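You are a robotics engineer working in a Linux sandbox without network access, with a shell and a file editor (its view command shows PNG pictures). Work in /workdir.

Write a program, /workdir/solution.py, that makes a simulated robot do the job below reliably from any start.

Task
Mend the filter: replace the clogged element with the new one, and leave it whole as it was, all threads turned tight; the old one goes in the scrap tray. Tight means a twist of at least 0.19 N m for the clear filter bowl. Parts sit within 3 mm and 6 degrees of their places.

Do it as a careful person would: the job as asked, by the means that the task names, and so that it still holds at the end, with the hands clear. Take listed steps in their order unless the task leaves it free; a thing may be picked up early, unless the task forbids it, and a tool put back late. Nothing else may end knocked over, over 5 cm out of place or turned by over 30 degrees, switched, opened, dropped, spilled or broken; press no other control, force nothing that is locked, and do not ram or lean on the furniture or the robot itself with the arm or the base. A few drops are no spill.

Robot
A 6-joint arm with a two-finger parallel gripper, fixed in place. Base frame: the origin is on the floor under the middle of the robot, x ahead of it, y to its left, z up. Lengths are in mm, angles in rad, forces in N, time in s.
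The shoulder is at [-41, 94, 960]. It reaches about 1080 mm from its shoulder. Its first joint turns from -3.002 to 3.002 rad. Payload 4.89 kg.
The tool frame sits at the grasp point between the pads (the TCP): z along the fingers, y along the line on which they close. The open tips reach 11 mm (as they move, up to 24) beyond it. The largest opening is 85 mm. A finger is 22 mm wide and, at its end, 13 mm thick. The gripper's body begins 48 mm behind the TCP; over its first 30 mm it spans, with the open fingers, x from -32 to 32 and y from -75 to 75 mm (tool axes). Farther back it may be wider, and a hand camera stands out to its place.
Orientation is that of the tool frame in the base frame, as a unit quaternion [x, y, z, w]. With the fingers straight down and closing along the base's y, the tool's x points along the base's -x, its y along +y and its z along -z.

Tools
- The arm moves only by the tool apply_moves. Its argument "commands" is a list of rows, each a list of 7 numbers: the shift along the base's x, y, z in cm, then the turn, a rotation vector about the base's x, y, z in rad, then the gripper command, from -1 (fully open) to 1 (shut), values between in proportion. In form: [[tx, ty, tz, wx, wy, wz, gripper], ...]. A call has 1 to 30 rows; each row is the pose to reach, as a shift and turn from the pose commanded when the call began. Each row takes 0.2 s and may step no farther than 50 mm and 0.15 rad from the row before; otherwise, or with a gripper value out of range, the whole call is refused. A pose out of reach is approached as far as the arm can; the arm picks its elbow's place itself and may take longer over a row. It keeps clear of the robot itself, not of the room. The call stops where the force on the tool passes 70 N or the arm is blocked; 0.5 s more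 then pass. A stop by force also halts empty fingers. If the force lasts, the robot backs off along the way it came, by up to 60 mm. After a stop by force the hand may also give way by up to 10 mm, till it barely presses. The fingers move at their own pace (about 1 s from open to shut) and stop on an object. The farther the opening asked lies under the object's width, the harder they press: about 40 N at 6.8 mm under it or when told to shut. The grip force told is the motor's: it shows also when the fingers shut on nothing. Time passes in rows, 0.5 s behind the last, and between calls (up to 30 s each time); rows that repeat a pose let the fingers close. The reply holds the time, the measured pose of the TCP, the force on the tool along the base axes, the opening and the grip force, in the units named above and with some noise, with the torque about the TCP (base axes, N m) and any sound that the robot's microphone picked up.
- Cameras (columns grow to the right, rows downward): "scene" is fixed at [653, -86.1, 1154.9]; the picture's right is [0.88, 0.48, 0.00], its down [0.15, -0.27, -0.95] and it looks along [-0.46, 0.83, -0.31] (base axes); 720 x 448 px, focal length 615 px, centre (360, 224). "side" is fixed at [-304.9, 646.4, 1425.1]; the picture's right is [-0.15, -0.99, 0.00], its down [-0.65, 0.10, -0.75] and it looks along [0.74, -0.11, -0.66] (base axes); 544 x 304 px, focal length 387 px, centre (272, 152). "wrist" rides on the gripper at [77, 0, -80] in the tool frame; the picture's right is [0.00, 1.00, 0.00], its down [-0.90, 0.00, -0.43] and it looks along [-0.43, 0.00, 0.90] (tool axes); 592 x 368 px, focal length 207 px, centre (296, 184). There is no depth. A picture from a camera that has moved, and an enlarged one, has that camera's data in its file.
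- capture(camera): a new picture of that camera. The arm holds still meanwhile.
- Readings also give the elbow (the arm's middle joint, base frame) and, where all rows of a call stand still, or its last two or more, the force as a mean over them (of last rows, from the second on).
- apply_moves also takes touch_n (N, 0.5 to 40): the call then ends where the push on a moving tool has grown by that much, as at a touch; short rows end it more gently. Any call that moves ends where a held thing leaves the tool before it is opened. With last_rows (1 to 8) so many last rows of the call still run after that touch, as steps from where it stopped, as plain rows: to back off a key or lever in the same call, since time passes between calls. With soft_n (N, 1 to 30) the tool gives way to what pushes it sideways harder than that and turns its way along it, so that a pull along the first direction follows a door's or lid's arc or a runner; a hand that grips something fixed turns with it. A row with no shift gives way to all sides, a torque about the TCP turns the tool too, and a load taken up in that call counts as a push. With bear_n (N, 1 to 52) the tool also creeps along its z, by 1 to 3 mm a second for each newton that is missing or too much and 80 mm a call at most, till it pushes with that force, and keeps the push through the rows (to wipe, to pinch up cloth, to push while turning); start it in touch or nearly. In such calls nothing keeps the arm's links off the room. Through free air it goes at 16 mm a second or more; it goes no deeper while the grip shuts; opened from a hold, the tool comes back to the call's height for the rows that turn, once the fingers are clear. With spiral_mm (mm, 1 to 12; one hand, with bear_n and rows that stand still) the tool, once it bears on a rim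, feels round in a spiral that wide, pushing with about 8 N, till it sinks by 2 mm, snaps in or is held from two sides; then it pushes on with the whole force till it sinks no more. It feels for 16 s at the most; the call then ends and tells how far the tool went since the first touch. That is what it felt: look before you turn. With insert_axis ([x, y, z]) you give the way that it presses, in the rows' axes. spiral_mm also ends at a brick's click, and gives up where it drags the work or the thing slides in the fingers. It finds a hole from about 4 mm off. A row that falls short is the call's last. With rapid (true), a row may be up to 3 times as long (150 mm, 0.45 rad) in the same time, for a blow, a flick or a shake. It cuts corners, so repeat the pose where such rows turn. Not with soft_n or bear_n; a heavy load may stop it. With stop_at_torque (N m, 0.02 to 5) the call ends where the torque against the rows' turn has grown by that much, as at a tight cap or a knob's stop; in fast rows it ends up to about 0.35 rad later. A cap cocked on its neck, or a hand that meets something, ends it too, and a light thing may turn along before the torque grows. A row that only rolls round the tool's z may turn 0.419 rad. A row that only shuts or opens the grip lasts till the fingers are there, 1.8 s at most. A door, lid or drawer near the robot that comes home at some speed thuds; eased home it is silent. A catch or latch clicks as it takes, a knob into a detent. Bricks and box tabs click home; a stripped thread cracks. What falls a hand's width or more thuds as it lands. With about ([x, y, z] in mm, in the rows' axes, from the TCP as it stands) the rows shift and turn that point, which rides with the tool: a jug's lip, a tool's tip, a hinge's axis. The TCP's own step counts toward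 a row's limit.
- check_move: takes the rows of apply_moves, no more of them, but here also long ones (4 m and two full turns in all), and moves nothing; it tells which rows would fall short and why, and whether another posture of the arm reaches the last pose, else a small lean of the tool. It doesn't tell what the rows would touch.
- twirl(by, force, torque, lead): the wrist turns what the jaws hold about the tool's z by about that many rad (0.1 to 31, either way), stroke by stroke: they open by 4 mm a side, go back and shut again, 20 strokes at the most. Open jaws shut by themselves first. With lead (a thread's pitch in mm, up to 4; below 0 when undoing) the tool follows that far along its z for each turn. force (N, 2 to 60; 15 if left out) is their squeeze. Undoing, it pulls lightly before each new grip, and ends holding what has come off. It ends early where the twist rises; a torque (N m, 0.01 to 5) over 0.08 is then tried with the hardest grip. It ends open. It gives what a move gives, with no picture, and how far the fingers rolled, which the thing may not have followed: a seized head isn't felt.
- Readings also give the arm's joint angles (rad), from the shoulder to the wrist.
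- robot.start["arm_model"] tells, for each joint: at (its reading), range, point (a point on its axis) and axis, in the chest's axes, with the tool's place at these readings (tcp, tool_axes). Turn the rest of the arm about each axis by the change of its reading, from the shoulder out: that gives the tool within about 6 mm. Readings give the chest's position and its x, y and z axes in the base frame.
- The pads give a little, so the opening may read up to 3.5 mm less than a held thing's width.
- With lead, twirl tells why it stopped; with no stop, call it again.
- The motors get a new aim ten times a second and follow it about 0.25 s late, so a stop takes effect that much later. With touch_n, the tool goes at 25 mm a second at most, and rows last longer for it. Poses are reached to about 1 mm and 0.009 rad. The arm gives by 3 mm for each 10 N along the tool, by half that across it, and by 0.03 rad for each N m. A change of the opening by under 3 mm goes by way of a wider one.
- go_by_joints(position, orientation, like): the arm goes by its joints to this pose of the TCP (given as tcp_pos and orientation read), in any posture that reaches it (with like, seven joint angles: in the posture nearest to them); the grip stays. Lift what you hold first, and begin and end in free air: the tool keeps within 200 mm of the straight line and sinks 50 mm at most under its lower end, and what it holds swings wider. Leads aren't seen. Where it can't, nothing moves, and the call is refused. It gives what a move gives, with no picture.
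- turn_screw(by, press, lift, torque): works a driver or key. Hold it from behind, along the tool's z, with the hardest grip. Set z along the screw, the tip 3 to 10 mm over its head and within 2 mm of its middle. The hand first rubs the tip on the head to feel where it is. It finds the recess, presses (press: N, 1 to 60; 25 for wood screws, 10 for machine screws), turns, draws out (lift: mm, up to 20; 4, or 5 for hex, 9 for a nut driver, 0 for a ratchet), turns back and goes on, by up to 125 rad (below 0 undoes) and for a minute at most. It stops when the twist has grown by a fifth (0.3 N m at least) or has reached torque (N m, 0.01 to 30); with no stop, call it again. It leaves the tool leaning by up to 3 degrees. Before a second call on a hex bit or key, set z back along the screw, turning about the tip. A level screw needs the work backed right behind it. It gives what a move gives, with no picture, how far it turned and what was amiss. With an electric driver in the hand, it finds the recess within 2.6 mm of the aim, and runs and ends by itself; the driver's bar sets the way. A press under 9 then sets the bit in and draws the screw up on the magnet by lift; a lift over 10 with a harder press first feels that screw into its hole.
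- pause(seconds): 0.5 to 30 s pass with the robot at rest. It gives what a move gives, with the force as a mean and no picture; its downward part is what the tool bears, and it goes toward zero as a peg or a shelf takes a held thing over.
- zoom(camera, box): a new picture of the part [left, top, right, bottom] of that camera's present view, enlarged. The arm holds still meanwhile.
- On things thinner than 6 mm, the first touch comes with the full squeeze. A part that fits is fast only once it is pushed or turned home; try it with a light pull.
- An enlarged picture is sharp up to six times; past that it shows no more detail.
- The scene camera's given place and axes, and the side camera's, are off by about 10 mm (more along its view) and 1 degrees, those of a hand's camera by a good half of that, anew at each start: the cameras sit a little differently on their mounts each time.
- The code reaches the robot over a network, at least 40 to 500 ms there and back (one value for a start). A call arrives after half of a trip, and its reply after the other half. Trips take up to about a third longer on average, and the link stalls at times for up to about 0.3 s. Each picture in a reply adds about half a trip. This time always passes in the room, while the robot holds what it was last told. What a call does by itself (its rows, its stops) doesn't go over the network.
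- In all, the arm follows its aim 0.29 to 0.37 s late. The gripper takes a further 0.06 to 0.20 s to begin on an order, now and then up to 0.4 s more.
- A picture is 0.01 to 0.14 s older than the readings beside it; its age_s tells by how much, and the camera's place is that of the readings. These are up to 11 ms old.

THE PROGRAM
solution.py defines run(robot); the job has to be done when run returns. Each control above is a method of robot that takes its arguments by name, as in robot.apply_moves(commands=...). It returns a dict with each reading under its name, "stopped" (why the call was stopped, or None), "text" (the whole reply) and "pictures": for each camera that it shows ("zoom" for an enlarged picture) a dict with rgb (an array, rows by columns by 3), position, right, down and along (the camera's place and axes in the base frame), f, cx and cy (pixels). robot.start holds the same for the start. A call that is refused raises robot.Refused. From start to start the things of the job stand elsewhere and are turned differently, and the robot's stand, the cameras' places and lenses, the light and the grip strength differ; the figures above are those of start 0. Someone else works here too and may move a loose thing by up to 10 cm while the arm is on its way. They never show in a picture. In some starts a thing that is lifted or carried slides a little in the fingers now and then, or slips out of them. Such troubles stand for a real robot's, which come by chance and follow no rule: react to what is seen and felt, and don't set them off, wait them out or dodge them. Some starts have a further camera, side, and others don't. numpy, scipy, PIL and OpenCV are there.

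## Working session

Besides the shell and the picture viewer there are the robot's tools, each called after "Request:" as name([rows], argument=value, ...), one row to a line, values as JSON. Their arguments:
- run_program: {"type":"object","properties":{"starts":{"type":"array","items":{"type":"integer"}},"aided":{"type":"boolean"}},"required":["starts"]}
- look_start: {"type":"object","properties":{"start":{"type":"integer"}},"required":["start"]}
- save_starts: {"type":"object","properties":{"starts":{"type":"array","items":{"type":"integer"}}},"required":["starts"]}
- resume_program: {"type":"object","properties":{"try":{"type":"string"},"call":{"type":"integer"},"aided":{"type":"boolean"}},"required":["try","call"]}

Start 0 reads:
time: 0.0
tcp_pos: [294.3, 449.1, 1098.5]
orientation: [0.0, 1.0, 0.0, 0.0]
contact_force: [-0.7, 0.6, -0.1]
wrist_torque: [0.01, 0.03, 0.0]
finger_gap: 84.9
gripper_force: 0.1
joint angles: [0.822, -0.002, 0.0, 1.686, 1.684, 1.571, 0.822]
elbow: [53.7, 1.3, 1383.9]
chest position: [-0.0, 0.0, 960.0]
chest axes: [[1.0, -0.0002, 0.0], [0.0002, 1.0, 0.0], [0.0, 0.0, 1.0]]
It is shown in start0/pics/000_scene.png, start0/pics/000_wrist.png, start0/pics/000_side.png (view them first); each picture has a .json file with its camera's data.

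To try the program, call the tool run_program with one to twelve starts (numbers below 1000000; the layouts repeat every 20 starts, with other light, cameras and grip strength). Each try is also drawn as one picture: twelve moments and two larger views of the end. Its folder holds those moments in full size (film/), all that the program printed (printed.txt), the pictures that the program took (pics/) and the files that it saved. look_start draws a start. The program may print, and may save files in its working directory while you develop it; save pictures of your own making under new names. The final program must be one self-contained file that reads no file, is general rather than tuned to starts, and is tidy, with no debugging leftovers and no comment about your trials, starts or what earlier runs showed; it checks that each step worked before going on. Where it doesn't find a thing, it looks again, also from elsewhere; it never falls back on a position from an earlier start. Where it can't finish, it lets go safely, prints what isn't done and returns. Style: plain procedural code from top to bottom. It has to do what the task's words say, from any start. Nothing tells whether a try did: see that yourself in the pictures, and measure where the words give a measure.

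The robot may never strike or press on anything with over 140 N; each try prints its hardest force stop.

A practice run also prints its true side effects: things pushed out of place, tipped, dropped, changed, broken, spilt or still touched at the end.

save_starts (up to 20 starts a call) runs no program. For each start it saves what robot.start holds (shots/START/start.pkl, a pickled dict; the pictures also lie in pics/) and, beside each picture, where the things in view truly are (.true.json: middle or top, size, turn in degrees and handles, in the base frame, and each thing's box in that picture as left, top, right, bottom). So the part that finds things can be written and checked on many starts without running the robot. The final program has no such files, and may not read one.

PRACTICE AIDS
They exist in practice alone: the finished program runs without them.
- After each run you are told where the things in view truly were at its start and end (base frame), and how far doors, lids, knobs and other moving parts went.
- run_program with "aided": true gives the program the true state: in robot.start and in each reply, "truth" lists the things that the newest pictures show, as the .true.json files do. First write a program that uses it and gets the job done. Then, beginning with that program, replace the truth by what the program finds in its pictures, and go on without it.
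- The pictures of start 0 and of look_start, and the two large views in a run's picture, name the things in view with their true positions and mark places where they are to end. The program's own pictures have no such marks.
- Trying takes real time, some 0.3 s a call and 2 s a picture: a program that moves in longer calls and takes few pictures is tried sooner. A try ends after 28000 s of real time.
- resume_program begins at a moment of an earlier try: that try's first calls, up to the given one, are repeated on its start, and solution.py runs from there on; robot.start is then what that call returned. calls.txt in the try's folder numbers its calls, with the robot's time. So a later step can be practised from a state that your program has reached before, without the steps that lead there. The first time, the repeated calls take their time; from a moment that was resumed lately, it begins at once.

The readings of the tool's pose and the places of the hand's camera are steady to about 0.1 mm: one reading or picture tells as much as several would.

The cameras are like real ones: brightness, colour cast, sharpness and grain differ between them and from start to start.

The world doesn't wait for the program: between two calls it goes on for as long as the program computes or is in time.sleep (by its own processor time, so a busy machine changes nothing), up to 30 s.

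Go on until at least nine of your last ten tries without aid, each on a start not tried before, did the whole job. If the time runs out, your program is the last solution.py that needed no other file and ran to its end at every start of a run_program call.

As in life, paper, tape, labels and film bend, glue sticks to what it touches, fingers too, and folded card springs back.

```bash
cd /workdir; ls -laR . | head -50; cat start0/pics/*.json; nproc; free -g; python3 -V
```

```text
.:
total 16
drwxr-xr-x  4 agent agent 4096 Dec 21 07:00 .
drwxr-xr-x 22 root  root  4096 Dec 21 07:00 ..
drwxr-xr-x  2 agent agent 4096 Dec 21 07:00 pics
drwxr-xr-x  3 agent agent 4096 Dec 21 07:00 start0

./pics:
total 8
drwxr-xr-x 2 agent agent 4096 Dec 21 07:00 .
drwxr-xr-x 4 agent agent 4096 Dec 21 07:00 ..

./start0:
total 12
drwxr-xr-x 3 agent agent 4096 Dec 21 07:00 .
drwxr-xr-x 4 agent agent 4096 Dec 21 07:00 ..
drwxr-xr-x 2 agent agent 4096 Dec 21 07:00 pics

./start0/pics:
total 964
drwxr-xr-x 2 agent agent   4096 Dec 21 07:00 .
drwxr-xr-x 3 agent agent   4096 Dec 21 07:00 ..
-rw-r--r-- 1 agent agent    195 Jan  1  1970 000_scene.json
-rw-r--r-- 1 agent agent 453489 Jan  1  1970 000_scene.png
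-rw-r--r-- 1 agent agent    198 Jan  1  1970 000_side.json
-rw-r--r-- 1 agent agent 248023 Jan  1  1970 000_side.png
-rw-r--r-- 1 agent agent    195 Jan  1  1970 000_wrist.json
-rw-r--r-- 1 agent agent 261035 Jan  1  1970 000_wrist.png
{"position": [653.0, -86.1, 1154.9], "right": [0.8761, 0.4821, 0.0], "down": [0.1503, -0.2731, -0.9502], "along": [-0.4581, 0.8325, -0.3117], "f": 615.4, "cx": 360.0, "cy": 224.0, "age_s": 0.113}{"position": [-304.9, 646.4, 1425.1], "right": [-0.1483, -0.9889, 0.0], "down": [-0.6531, 0.0979, -0.7509], "along": [0.7426, -0.1114, -0.6604], "f": 387.1, "cx": 272.0, "cy": 152.0, "age_s": 0.129}{"position": [217.6, 449.4, 1178.6], "right": [-0.0008, 1.0, -0.0011], "down": [0.9025, 0.0012, 0.4305], "along": [0.4305, -0.0006, -0.9025], "f": 206.8, "cx": 296.0, "cy": 184.0, "age_s": 0.131}2
               total        used        free      shared  buff/cache   available
Mem:               3           0           3           0           0           3
Swap:              0           0           0
Python 3.13.15
```

View /workdir/start0/pics/000_scene.png

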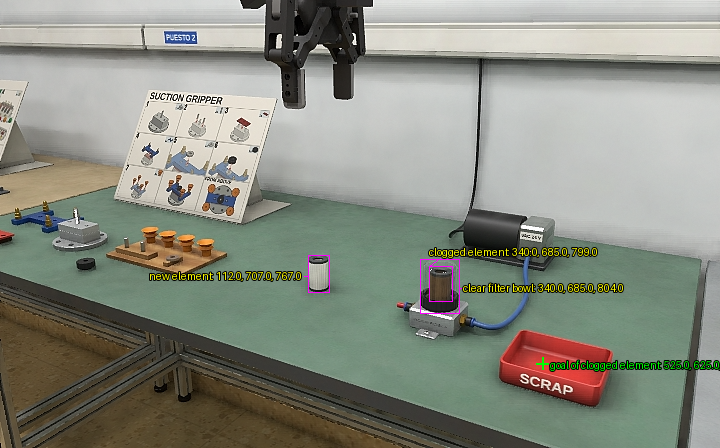

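View /workdir/start0/pics/000_wrist.png

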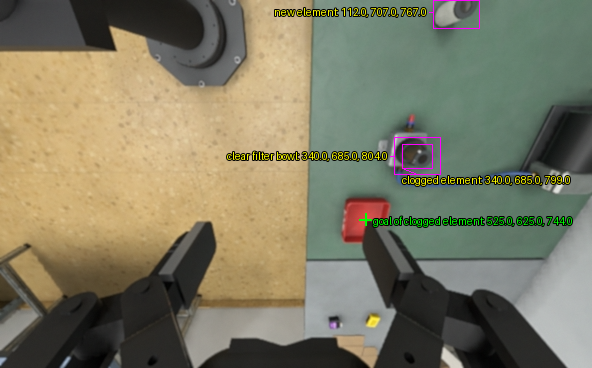

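View /workdir/start0/pics/000_side.png

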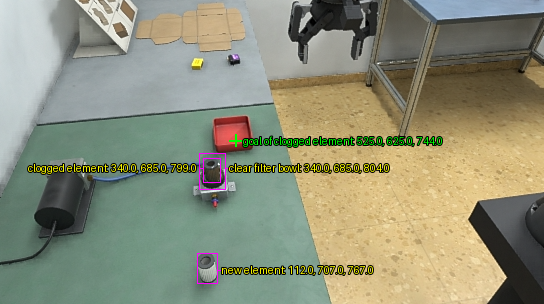

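Request:
save_starts(starts=[0,1,2,3,4,5,6,7,8,9,10,11,12,13,14,15,16,17,18,19])

```text
shots/0: start.pkl, pics/000_scene.true.json, pics/000_wrist.true.json, pics/000_side.true.json
shots/1: start.pkl, pics/000_scene.true.json, pics/000_wrist.true.json, pics/000_side.true.json
shots/2: start.pkl, pics/000_scene.true.json, pics/000_wrist.true.json, pics/000_side.true.json
shots/3: start.pkl, pics/000_scene.true.json, pics/000_wrist.true.json, pics/000_side.true.json
shots/4: start.pkl, pics/000_scene.true.json, pics/000_wrist.true.json, pics/000_side.true.json
shots/5: start.pkl, pics/000_scene.true.json, pics/000_wrist.true.json, pics/000_side.true.json
shots/6: start.pkl, pics/000_scene.true.json, pics/000_wrist.true.json, pics/000_side.true.json
shots/7: start.pkl, pics/000_scene.true.json, pics/000_wrist.true.json, pics/000_side.true.json
shots/8: start.pkl, pics/000_scene.true.json, pics/000_wrist.true.json, pics/000_side.true.json
shots/9: start.pkl, pics/000_scene.true.json, pics/000_wrist.true.json, pics/000_side.true.json
shots/10: start.pkl, pics/000_scene.true.json, pics/000_wrist.true.json, pics/000_side.true.json
shots/11: start.pkl, pics/000_scene.true.json, pics/000_wrist.true.json, pics/000_side.true.json
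shots/12: start.pkl, pics/000_scene.true.json, pics/000_wrist.true.json, pics/000_side.true.json
shots/13: start.pkl, pics/000_scene.true.json, pics/000_wrist.true.json, pics/000_side.true.json
shots/14: start.pkl, pics/000_scene.true.json, pics/000_wrist.true.json, pics/000_side.true.json
shots/15: start.pkl, pics/000_scene.true.json, pics/000_wrist.true.json, pics/000_side.true.json
shots/16: start.pkl, pics/000_scene.true.json, pics/000_wrist.true.json, pics/000_side.true.json
shots/17: start.pkl, pics/000_scene.true.json, pics/000_wrist.true.json, pics/000_side.true.json
shots/18: start.pkl, pics/000_scene.true.json, pics/000_wrist.true.json, pics/000_side.true.json
shots/19: start.pkl, pics/000_scene.true.json, pics/000_wrist.true.json, pics/000_side.true.json
```

```bash
cd /workdir; ls -R shots/0; cat shots/0/pics/*.true.json; python3 -c "
import pickle
s=pickle.load(open('shots/0/start.pkl','rb'))
for k,v in s.items():
    if k=='pictures':
        for c,p in v.items(): print(c,{a:(b if a!='rgb' else b.shape) for a,b in p.items()})
    else: print(k,v)
"
```

```text
shots/0:
pics
start.pkl

shots/0/pics:
000_scene.json
000_scene.png
000_scene.true.json
000_side.json
000_side.png
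000_side.true.json
000_wrist.json
000_wrist.png
000_wrist.true.json
{"time_s": 0.0, "things": [{"name": "new element", "centre": [112.0, 707.0, 767.0], "size": [33.0, 33.0, 54.0], "yaw": 103.0, "tilt": 0, "foot_top_z": [740.0, 794.0], "box": [308, 255, 329, 292]}, {"name": "clear filter bowl", "centre": [340.0, 685.0, 804.0], "size": [56.0, 56.0, 64.0], "yaw": 0.0, "tilt": 0, "foot_top_z": [772.0, 836.0], "box": [420, 259, 459, 313]}, {"name": "clogged element", "centre": [340.0, 685.0, 799.0], "size": [33.0, 33.0, 54.0], "yaw": 0.0, "tilt": 0, "foot_top_z": [772.0, 826.0], "box": [429, 266, 452, 301]}, {"name": "scrap tray", "top": [525.0, 625.0, 744.0], "size": [114.0, 94.0], "yaw": 0.0}]}{"time_s": 0.0, "things": [{"name": "new element", "centre": [112.0, 707.0, 767.0], "size": [33.0, 33.0, 54.0], "yaw": 103.0, "tilt": 0, "foot_top_z": [740.0, 794.0], "box": [197, 253, 217, 283]}, {"name": "clear filter bowl", "centre": [340.0, 685.0, 804.0], "size": [56.0, 56.0, 64.0], "yaw": 0.0, "tilt": 0, "foot_top_z": [772.0, 836.0], "box": [199, 153, 225, 189]}, {"name": "clogged element", "centre": [340.0, 685.0, 799.0], "size": [33.0, 33.0, 54.0], "yaw": 0.0, "tilt": 0, "foot_top_z": [772.0, 826.0], "box": [203, 158, 220, 182]}, {"name": "scrap tray", "top": [525.0, 625.0, 744.0], "size": [114.0, 94.0], "yaw": 0.0}]}{"time_s": 0.0, "things": [{"name": "new element", "centre": [112.0, 707.0, 767.0], "size": [33.0, 33.0, 54.0], "yaw": 103.0, "tilt": 0, "foot_top_z": [740.0, 794.0], "box": [433, 0, 479, 28]}, {"name": "clear filter bowl", "centre": [340.0, 685.0, 804.0], "size": [56.0, 56.0, 64.0], "yaw": 0.0, "tilt": 0, "foot_top_z": [772.0, 836.0], "box": [394, 137, 440, 174]}, {"name": "clogged element", "centre": [340.0, 685.0, 799.0], "size": [33.0, 33.0, 54.0], "yaw": 0.0,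 "tilt": 0, "foot_top_z": [772.0, 826.0], "box": [402, 144, 432, 168]}, {"name": "scrap tray", "top": [525.0, 625.0, 744.0], "size": [114.0, 94.0], "yaw": 0.0}]}stopped None
text time: 0.0
tcp_pos: [294.3, 449.1, 1098.5]
orientation: [0.0, 1.0, 0.0, 0.0]
contact_force: [-0.7, 0.6, -0.1]
wrist_torque: [0.01, 0.03, 0.0]
finger_gap: 84.9
gripper_force: 0.1
joint angles: [0.822, -0.002, 0.0, 1.686, 1.684, 1.571, 0.822]
elbow: [53.7, 1.3, 1383.9]
chest position: [-0.0, 0.0, 960.0]
chest axes: [[1.0, -0.0002, 0.0], [0.0002, 1.0, 0.0], [0.0, 0.0, 1.0]]
time 0.0
tcp_pos [294.3, 449.1, 1098.5]
orientation [0.0, 1.0, 0.0, 0.0]
contact_force [-0.7, 0.6, -0.1]
wrist_torque [0.01, 0.03, 0.0]
finger_gap 84.9
gripper_force 0.1
joint angles [0.822, -0.002, 0.0, 1.686, 1.684, 1.571, 0.822]
elbow [53.7, 1.3, 1383.9]
chest position [-0.0, 0.0, 960.0]
chest axes [[1.0, -0.0002, 0.0], [0.0002, 1.0, 0.0], [0.0, 0.0, 1.0]]
scene {'position': array([ 653. ,  -86.1, 1154.9]), 'right': array([0.8761, 0.4821, 0.    ]), 'down': array([ 0.1503, -0.2731, -0.9502]), 'along': array([-0.4581,  0.8325, -0.3117]), 'f': 615.4, 'cx': 360.0, 'cy': 224.0, 'age_s': 0.113, 'rgb': (448, 720, 3)}
wrist {'position': array([ 217.6,  449.4, 1178.6]), 'right': array([-8.0e-04,  1.0e+00, -1.1e-03]), 'down': array([0.9025, 0.0012, 0.4305]), 'along': array([ 4.305e-01, -6.000e-04, -9.025e-01]), 'f': 206.8, 'cx': 296.0, 'cy': 184.0, 'age_s': 0.131, 'rgb': (368, 592, 3)}
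side {'position': array([-304.9,  646.4, 1425.1]), 'right': array([-0.1483, -0.9889,  0.    ]), 'down': array([-0.6531,  0.0979, -0.7509]), 'along': array([ 0.7426, -0.1114, -0.6604]), 'f': 387.1, 'cx': 272.0, 'cy': 152.0, 'age_s': 0.129, 'rgb': (304, 544, 3)}
arm_model {'at': [0.82275, -0.00227, 0.0, 1.68686, 1.68459, 1.57115, 0.8224], 'range': [[-2.96706, 2.96706], [-1.65806, 1.95477], [0.0, 0.0], [0.03491, 2.86234], [-1.15192, 4.76475], [-2.96706, 2.96706], [-3.05433, 3.05433]], 'point': [[60.0, 0.0, 0.0], [-41.2, 93.9, 0.0], [-41.2, 93.9, 0.0], [54.2, 4.0, 425.0], [319.1, 289.5, 380.5], [226.0, 375.9, 380.5], [294.1, 449.2, 280.6]], 'axis': [[0.0, 0.0, 1.0], [-0.733, 0.6802, 0.0], [0.0, 0.0, 0.0], [-0.733, 0.6802, 0.0], [0.733, -0.6802, 0.0], [-0.6802, -0.733, -0.0002], [0.0004, -0.0001, -1.0]], 'slides': [False, False, False, False, False, False, False], 'tcp': [294.2, 449.2, 138.5], 'tool_axes': [[-1.0, -0.0003, -0.0004], [-0.0003, 1.0, -0.0001], [0.0004, -0.0001, -1.0]]}
```

```bash
cd /workdir; cat > ov.py <<'E'
import pickle,json,numpy as np,cv2,glob
from PIL import Image
for i in range(20):
    s=pickle.load(open(f'shots/{i}/start.pkl','rb'))
    th={}
    for f in glob.glob(f'shots/{i}/pics/*.true.json'):
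        for t in json.load(open(f))['things']: th[t['name']]=t
    print(i,s['tcp_pos'],s['orientation'],s['joint angles'],s['chest position'],list(s['pictures']), [ (p['rgb'].shape[:2],round(p['f'])) for p in s['pictures'].values()])
    print('    scene',s['pictures']['scene']['position'],s['pictures']['scene']['along'], s['arm_model']['point'][1])
    for n,t in th.items(): print('    ',n,t.get('centre',t.get('top')),t['size'],t['yaw'],t.get('foot_top_z'))
for g in range(0,20,6):
    W=Image.new('RGB',(1500,1400))
    for k,i in enumerate(range(g,min(20,g+6))):
        im=Image.fromarray(pickle.load(open(f'shots/{i}/start.pkl','rb'))['pictures']['scene']['rgb'])
        W.paste(im,((k%2)*750,(k//2)*466))
    W.save(f'pics/ov{g}.png')
E
python3 ov.py
```

```text
0 [294.3, 449.1, 1098.5] [0.0, 1.0, 0.0, 0.0] [0.822, -0.002, 0.0, 1.686, 1.684, 1.571, 0.822] [-0.0, 0.0, 960.0] ['scene', 'wrist', 'side'] [((448, 720), 615), ((368, 592), 207), ((304, 544), 387)]
    scene [ 653.   -86.1 1154.9] [-0.4581  0.8325 -0.3117] [-41.2, 93.9, 0.0]
     new element [112.0, 707.0, 767.0] [33.0, 33.0, 54.0] 103.0 [740.0, 794.0]
     clear filter bowl [340.0, 685.0, 804.0] [56.0, 56.0, 64.0] 0.0 [772.0, 836.0]
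     clogged element [340.0, 685.0, 799.0] [33.0, 33.0, 54.0] 0.0 [772.0, 826.0]
     scrap tray [525.0, 625.0, 744.0] [114.0, 94.0] 0.0 None
1 [167.2, 500.5, 1089.4] [0.0, 1.0, 0.0, 0.0] [1.094, 0.012, 0.0, 1.695, 1.707, 1.571, 1.094] [-0.0, -0.1, 960.0] ['scene', 'wrist', 'side'] [((448, 720), 615), ((368, 592), 207), ((304, 544), 403)]
    scene [-295.9  636.2 1178.2] [ 0.9387 -0.0439 -0.3419] [-62.7, 63.2, 0.0]
     new element [312.0, 749.0, 767.0] [33.0, 33.0, 54.0] -28.0 [740.0, 794.0]
     clear filter bowl [440.0, 735.0, 804.0] [56.0, 56.0, 64.0] 0.0 [772.0, 836.0]
     clogged element [440.0, 735.0, 799.0] [33.0, 33.0, 54.0] 0.0 [772.0, 826.0]
     scrap tray [625.0, 675.0, 744.0] [114.0, 94.0] 0.0 None
2 [535.9, 295.1, 1085.3] [0.0, 1.0, 0.0, 0.001] [0.314, 0.131, 0.0, 1.58, 1.71, 1.571, 0.312] [0.0, -0.1, 959.8] ['scene', 'wrist', 'side'] [((448, 720), 615), ((368, 592), 207), ((304, 544), 357)]
    scene [ -36.7  828.3 1219.2] [ 0.6545 -0.6151 -0.4396] [17.4, 131.3, 0.0]
     new element [497.0, 410.0, 767.0] [33.0, 33.0, 54.0] -103.0 [740.0, 794.0]
     clear filter bowl [440.0, 535.0, 804.0] [56.0, 56.0, 64.0] 0.0 [772.0, 836.0]
     clogged element [440.0, 535.0, 799.0] [33.0, 33.0, 54.0] 0.0 [772.0, 826.0]
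     scrap tray [625.0, 475.0, 755.0] [120.0, 100.0, 30.0] 0.0 [740.0, 770.0]
3 [259.9, 385.2, 1102.0] [0.0, 1.0, 0.0, 0.0] [0.778, -0.185, 0.0, 1.841, 1.656, 1.571, 0.778] [-0.1, -0.0, 960.2] ['scene', 'wrist', 'side'] [((448, 720), 615), ((368, 592), 207), ((304, 544), 322)]
    scene [-247.9  572.2 1134.6] [ 0.9507 -0.1316 -0.2807] [-36.9, 98.3, 0.0]
     new element [388.0, 620.0, 767.0] [33.0, 33.0, 54.0] 97.0 [740.0, 794.0]
     clear filter bowl [540.0, 535.0, 804.0] [56.0, 56.0, 64.0] 0.0 [772.0, 836.0]
     clogged element [540.0, 535.0, 799.0] [33.0, 33.0, 54.0] 0.0 [772.0, 826.0]
     scrap tray [725.0, 475.0, 744.0] [114.0, 94.0] 0.0 None
     orange suction cup [50.0, 565.0, 762.0] [33.0, 33.0, 27.0] -90.0 [748.0, 775.0]
4 [340.2, 302.3, 1074.9] [0.0, 1.0, 0.0, 0.0] [0.492, -0.234, 0.0, 1.948, 1.716, 1.571, 0.492] [-0.1, 0.0, 960.0] ['scene', 'wrist', 'side'] [((448, 720), 615), ((368, 592), 207), ((304, 544), 418)]
    scene [-353.5  342.7 1147.4] [ 0.9253  0.2326 -0.2997] [-5.2, 121.6, 0.0]
     new element [214.0, 594.0, 767.0] [33.0, 33.0, 54.0] 174.0 [740.0, 794.0]
     clear filter bowl [390.0, 735.0, 804.0] [56.0, 56.0, 64.0] 0.0 [772.0, 836.0]
     clogged element [390.0, 735.0, 799.0] [33.0, 33.0, 54.0] 0.0 [772.0, 826.0]
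     scrap tray [575.0, 675.0, 744.0] [114.0, 94.0] 0.0 None
5 [438.4, 235.8, 1100.0] [0.0, 1.0, 0.0, 0.001] [0.253, -0.154, 0.0, 1.822, 1.67, 1.571, 0.251] [0.1, -0.1, 960.1] ['scene', 'wrist', 'side'] [((448, 720), 615), ((368, 592), 207), ((304, 544), 418)]
    scene [-178.2  749.1 1064.5] [ 0.8619 -0.4656 -0.201 ] [25.6, 133.6, 0.0]
     new element [430.0, 602.0, 767.0] [33.0, 33.0, 54.0] 115.0 [740.0, 794.0]
     clear filter bowl [540.0, 585.0, 804.0] [56.0, 56.0, 64.0] 0.0 [772.0, 836.0]
     clogged element [540.0, 585.0, 799.0] [33.0, 33.0, 54.0] 0.0 [772.0, 826.0]
     scrap tray [454.0, 459.0, 755.0] [120.0, 100.0, 30.0] -3.0 [740.0, 770.0]
6 [207.0, 498.7, 1041.7] [0.0, 1.0, 0.0, 0.0] [1.025, 0.056, 0.0, 1.775, 1.831, 1.571, 1.025] [0.1, 0.1, 959.9] ['scene', 'wrist', 'side'] [((448, 720), 615), ((368, 592), 207), ((304, 544), 418)]
    scene [ 804.6 -511.4 1344.6] [-0.2944  0.8816 -0.3689] [-57.9, 71.8, 0.0]
     new element [488.0, 463.0, 767.0] [33.0, 33.0, 54.0] 5.0 [740.0, 794.0]
     clear filter bowl [490.0, 585.0, 804.0] [56.0, 56.0, 64.0] 0.0 [772.0, 836.0]
     clogged element [490.0, 585.0, 799.0] [33.0, 33.0, 54.0] 0.0 [772.0, 826.0]
     scrap tray [675.0, 525.0, 744.0] [114.0, 94.0] 0.0 None
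     orange suction cup [0.0, 615.0, 762.0] [33.0, 33.0, 27.0] -90.0 [748.0, 775.0]
     thick washer [-23.0, 552.0, 759.0] [24.0, 24.0, 4.0] 0.0 [757.0, 761.0]
     wooden parts board [-75.0, 585.0, 749.0] [200.0, 120.0, 18.0] 0.0 [740.0, 758.0]
7 [577.9, 279.9, 1046.0] [0.001, 1.0, 0.0, 0.0] [0.267, 0.216, 0.0, 1.578, 1.794, 1.571, 0.267] [-0.0, -0.0, 960.0] ['scene', 'wrist', 'side'] [((448, 720), 615), ((368, 592), 207), ((304, 544), 409)]
    scene [-284.3  364.  1200.6] [ 0.9161  0.1348 -0.3776] [23.7, 133.1, 0.0]
     new element [364.0, 657.0, 767.0] [33.0, 33.0, 54.0] 163.0 [740.0, 794.0]
     clear filter bowl [340.0, 535.0, 804.0] [56.0, 56.0, 64.0] 0.0 [772.0, 836.0]
     clogged element [340.0, 535.0, 799.0] [33.0, 33.0, 54.0] 0.0 [772.0, 826.0]
     scrap tray [525.0, 475.0, 755.0] [120.0, 100.0, 30.0] 0.0 [740.0, 770.0]
8 [556.9, 200.0, 1048.9] [0.0, 1.0, 0.0, 0.0] [0.129, 0.089, 0.0, 1.721, 1.81, 1.571, 0.129] [-0.1, 0.0, 960.0] ['scene', 'wrist', 'side'] [((448, 720), 615), ((368, 592), 207), ((304, 544), 364)]
    scene [-271.9  605.8 1094.3] [ 0.949  -0.213  -0.2322] [42.2, 136.8, 0.0]
     new element [353.0, 556.0, 767.0] [33.0, 33.0, 54.0] 158.0 [740.0, 794.0]
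     clear filter bowl [540.0, 585.0, 804.0] [56.0, 56.0, 64.0] 0.0 [772.0, 836.0]
     clogged element [540.0, 585.0, 799.0] [33.0, 33.0, 54.0] 0.0 [772.0, 826.0]
     scrap tray [725.0, 525.0, 744.0] [114.0, 94.0] 0.0 None
9 [485.4, 394.7, 1025.1] [0.0, 1.0, 0.0, 0.0] [0.515, 0.209, 0.0, 1.642, 1.852, 1.571, 0.515] [-0.0, -0.1, 960.0] ['scene', 'wrist', 'side'] [((448, 720), 615), ((368, 592), 207), ((304, 544), 354)]
    scene [-185.7  703.9 1204.9] [ 0.8324 -0.3572 -0.4237] [-8.0, 120.1, 0.0]
     new element [436.0, 496.0, 767.0] [33.0, 33.0, 54.0] 137.0 [740.0, 794.0]
     clear filter bowl [390.0, 635.0, 804.0] [56.0, 56.0, 64.0] 0.0 [772.0, 836.0]
     clogged element [390.0, 635.0, 799.0] [33.0, 33.0, 54.0] 0.0 [772.0, 826.0]
     scrap tray [575.0, 575.0, 755.0] [120.0, 100.0, 30.0] 0.0 [740.0, 770.0]
10 [49.9, 496.0, 1031.2] [0.0, 1.0, 0.0, 0.0] [1.318, 0.003, 0.0, 1.855, 1.859, 1.571, 1.318] [0.2, -0.2, 959.9] ['scene', 'wrist', 'side'] [((448, 720), 615), ((368, 592), 207), ((304, 544), 418)]
    scene [ 937.4 -173.5 1049. ] [-0.6034  0.7737 -0.1932] [-73.6, 34.5, 0.0]
     new element [459.0, 451.0, 767.0] [33.0, 33.0, 54.0] 123.0 [740.0, 794.0]
     clear filter bowl [490.0, 535.0, 804.0] [56.0, 56.0, 64.0] 0.0 [772.0, 836.0]
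     clogged element [490.0, 535.0, 799.0] [33.0, 33.0, 54.0] 0.0 [772.0, 826.0]
     scrap tray [675.0, 475.0, 744.0] [114.0, 94.0] 0.0 None
     orange suction cup [0.0, 565.0, 762.0] [33.0, 33.0, 27.0] -90.0 [748.0, 775.0]
     thick washer [-23.0, 502.0, 759.0] [24.0, 24.0, 4.0] 0.0 [757.0, 761.0]
     wooden parts board [-75.0, 535.0, 749.0] [200.0, 120.0, 18.0] 0.0 [740.0, 758.0]
     gripper flange [-290.0, 505.0, 777.0] [104.0, 104.0, 74.0] 0.0 [740.0, 814.0]
11 [114.7, 423.1, 997.0] [0.0, 1.0, 0.0, 0.0] [1.122, -0.143, 0.0, 2.084, 1.941, 1.571, 1.122] [0.2, 0.0, 960.3] ['scene', 'wrist', 'side'] [((448, 720), 615), ((368, 592), 207), ((304, 544), 418)]
    scene [ 618.4 -492.3 1346.3] [-0.1927  0.9096 -0.3682] [-64.3, 59.9, 0.0]
     new element [372.0, 715.0, 767.0] [33.0, 33.0, 54.0] -43.0 [740.0, 794.0]
     clear filter bowl [490.0, 635.0, 804.0] [56.0, 56.0, 64.0] 0.0 [772.0, 836.0]
     clogged element [490.0, 635.0, 799.0] [33.0, 33.0, 54.0] 0.0 [772.0, 826.0]
     scrap tray [675.0, 575.0, 744.0] [114.0, 94.0] 0.0 None
     thick washer [-23.0, 602.0, 759.0] [24.0, 24.0, 4.0] 0.0 [757.0, 761.0]
     orange suction cup [0.0, 665.0, 762.0] [33.0, 33.0, 27.0] -90.0 [748.0, 775.0]
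     wooden parts board [-75.0, 635.0, 749.0] [200.0, 120.0, 18.0] 0.0 [740.0, 758.0]
12 [165.4, 435.4, 1010.6] [0.0, 1.0, 0.0, 0.0] [1.03, -0.099, 0.0, 2.009, 1.909, 1.571, 1.03] [-0.1, -0.0, 960.1] ['scene', 'wrist', 'side'] [((448, 720), 615), ((368, 592), 207), ((304, 544), 418)]
    scene [ 731.   -81.2 1151.5] [-0.4353  0.8449 -0.311 ] [-58.3, 71.1, 0.0]
     new element [286.0, 622.0, 767.0] [33.0, 33.0, 54.0] -11.0 [740.0, 794.0]
     clear filter bowl [440.0, 685.0, 804.0] [56.0, 56.0, 64.0] 0.0 [772.0, 836.0]
     clogged element [440.0, 685.0, 799.0] [33.0, 33.0, 54.0] 0.0 [772.0, 826.0]
     scrap tray [625.0, 625.0, 744.0] [114.0, 94.0] 0.0 None
     thick washer [-73.0, 652.0, 759.0] [24.0, 24.0, 4.0] 0.0 [757.0, 761.0]
     orange suction cup [-50.0, 715.0, 762.0] [33.0, 33.0, 27.0] -90.0 [748.0, 775.0]
13 [347.9, 409.8, 999.9] [0.0, 1.0, 0.0, 0.0] [0.688, 0.042, 0.0, 1.902, 1.943, 1.571, 0.688] [-0.1, 0.0, 960.0] ['scene', 'wrist', 'side'] [((448, 720), 615), ((368, 592), 207), ((304, 544), 418)]
    scene [ 854.8 -166.8 1169.6] [-0.4236  0.8355 -0.3501] [-27.6, 106.6, 0.0]
     new element [717.0, 569.0, 767.0] [33.0, 33.0, 54.0] -9.0 [740.0, 794.0]
     clear filter bowl [540.0, 535.0, 804.0] [56.0, 56.0, 64.0] 0.0 [772.0, 836.0]
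     clogged element [540.0, 535.0, 799.0] [33.0, 33.0, 54.0] 0.0 [772.0, 826.0]
     scrap tray [725.0, 475.0, 744.0] [114.0, 94.0] 0.0 None
     orange suction cup [50.0, 565.0, 762.0] [33.0, 33.0, 27.0] -90.0 [748.0, 775.0]
     thick washer [27.0, 502.0, 759.0] [24.0, 24.0, 4.0] 0.0 [757.0, 761.0]
14 [264.1, 465.6, 1059.8] [0.0, 1.0, 0.0, 0.0] [0.892, 0.017, 0.0, 1.766, 1.784, 1.571, 0.89] [-0.1, -0.1, 959.9] ['scene', 'wrist', 'side'] [((448, 720), 615), ((368, 592), 207), ((304, 544), 361)]
    scene [ 743.6  -54.6 1082.9] [-0.4877  0.8414 -0.2328] [-47.3, 86.7, 0.0]
     new element [302.0, 666.0, 767.0] [33.0, 33.0, 54.0] 45.0 [740.0, 794.0]
     clear filter bowl [390.0, 685.0, 804.0] [56.0, 56.0, 64.0] 0.0 [772.0, 836.0]
     clogged element [390.0, 685.0, 799.0] [33.0, 33.0, 54.0] 0.0 [772.0, 826.0]
     scrap tray [575.0, 625.0, 744.0] [114.0, 94.0] 0.0 None
15 [187.4, 405.3, 1007.8] [0.0, 1.0, 0.0, 0.0] [0.946, -0.157, 0.0, 2.066, 1.908, 1.571, 0.946] [0.0, 0.2, 960.0] ['scene', 'wrist', 'side'] [((448, 720), 605), ((368, 592), 207), ((304, 544), 418)]
    scene [ 605.4 -150.1 1089.1] [-0.3244  0.9115 -0.2528] [-51.9, 80.8, 0.0]
     new element [459.0, 650.0, 767.0] [33.0, 33.0, 54.0] 49.0 [740.0, 794.0]
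     clear filter bowl [540.0, 585.0, 804.0] [56.0, 56.0, 64.0] 0.0 [772.0, 836.0]
     clogged element [540.0, 585.0, 799.0] [33.0, 33.0, 54.0] 0.0 [772.0, 826.0]
     scrap tray [494.0, 488.0, 755.0] [120.0, 100.0, 30.0] -11.0 [740.0, 770.0]
     thick washer [27.0, 552.0, 759.0] [24.0, 24.0, 4.0] 0.0 [757.0, 761.0]
     orange suction cup [50.0, 615.0, 762.0] [33.0, 33.0, 27.0] -90.0 [748.0, 775.0]
     wooden parts board [-25.0, 585.0, 749.0] [200.0, 120.0, 18.0] 0.0 [740.0, 758.0]
16 [568.0, 35.9, 1033.7] [0.0, 1.0, 0.0, 0.0] [-0.195, 0.035, 0.0, 1.819, 1.852, 1.571, -0.195] [-0.0, 0.2, 960.1] ['scene', 'wrist', 'side'] [((448, 720), 615), ((368, 592), 207), ((304, 544), 359)]
    scene [-606.7  238.7 1381.1] [ 0.9021  0.1701 -0.3967] [86.8, 135.4, 0.0]
     new element [326.0, 543.0, 767.0] [33.0, 33.0, 54.0] -171.0 [740.0, 794.0]
     clear filter bowl [440.0, 535.0, 804.0] [56.0, 56.0, 64.0] 0.0 [772.0, 836.0]
     clogged element [440.0, 535.0, 799.0] [33.0, 33.0, 54.0] 0.0 [772.0, 826.0]
     scrap tray [625.0, 475.0, 744.0] [114.0, 94.0] 0.0 None
17 [542.6, 177.4, 1051.7] [0.0, 1.0, 0.0, 0.0] [0.089, 0.035, 0.0, 1.77, 1.805, 1.571, 0.089] [-0.0, -0.1, 960.0] ['scene', 'wrist', 'side'] [((448, 720), 615), ((368, 592), 207), ((304, 544), 418)]
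    scene [ 554.9 -266.2 1230.9] [-0.2972  0.8838 -0.3614] [47.8, 137.5, 0.0]
     new element [209.0, 580.0, 767.0] [33.0, 33.0, 54.0] -78.0 [740.0, 794.0]
     clear filter bowl [340.0, 585.0, 804.0] [56.0, 56.0, 64.0] 0.0 [772.0, 836.0]
     clogged element [340.0, 585.0, 799.0] [33.0, 33.0, 54.0] 0.0 [772.0, 826.0]
     scrap tray [525.0, 525.0, 744.0] [114.0, 94.0] 0.0 None
18 [422.2, 378.9, 1001.3] [0.0, 1.0, 0.0, 0.0] [0.55, 0.096, 0.0, 1.84, 1.936, 1.571, 0.55] [-0.2, -0.0, 959.8] ['scene', 'wrist', 'side'] [((448, 720), 615), ((368, 592), 207), ((304, 544), 350)]
    scene [ 606.3 -157.3 1198.8] [-0.2094  0.9121 -0.3526] [-12.0, 117.7, 0.0]
     new element [321.0, 703.0, 767.0] [33.0, 33.0, 54.0] -62.0 [740.0, 794.0]
     clear filter bowl [490.0, 635.0, 804.0] [56.0, 56.0, 64.0] 0.0 [772.0, 836.0]
     clogged element [490.0, 635.0, 799.0] [33.0, 33.0, 54.0] 0.0 [772.0, 826.0]
     scrap tray [675.0, 575.0, 755.0] [120.0, 100.0, 30.0] 0.0 [740.0, 770.0]
19 [-73.7, 448.7, 1085.9] [0.0, 1.0, 0.001, 0.001] [1.571, -0.094, 0.0, 1.806, 1.714, 1.573, 1.571] [-0.0, 0.0, 959.8] ['scene', 'wrist', 'side'] [((448, 720), 615), ((368, 592), 207), ((304, 544), 283)]
    scene [-511.2  659.4 1243.5] [ 0.9325 -0.1565 -0.3256] [-78.0, 0.0, 0.0]
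     new element [534.0, 763.0, 767.0] [33.0, 33.0, 54.0] -73.0 [740.0, 794.0]
     clear filter bowl [490.0, 635.0, 804.0] [56.0, 56.0, 64.0] 0.0 [772.0, 836.0]
     clogged element [490.0, 635.0, 799.0] [33.0, 33.0, 54.0] 0.0 [772.0, 826.0]
     scrap tray [391.0, 552.0, 744.0] [114.0, 94.0] -179.0 None
     thick washer [-23.0, 602.0, 759.0] [24.0, 24.0, 4.0] 0.0 [757.0, 761.0]
     wooden parts board [-75.0, 635.0, 749.0] [200.0, 120.0, 18.0] 0.0 [740.0, 758.0]
     orange suction cup [0.0, 665.0, 762.0] [33.0, 33.0, 27.0] -90.0 [748.0, 775.0]
     gripper flange [-290.0, 605.0, 777.0] [104.0, 104.0, 74.0] 0.0 [740.0, 814.0]
```

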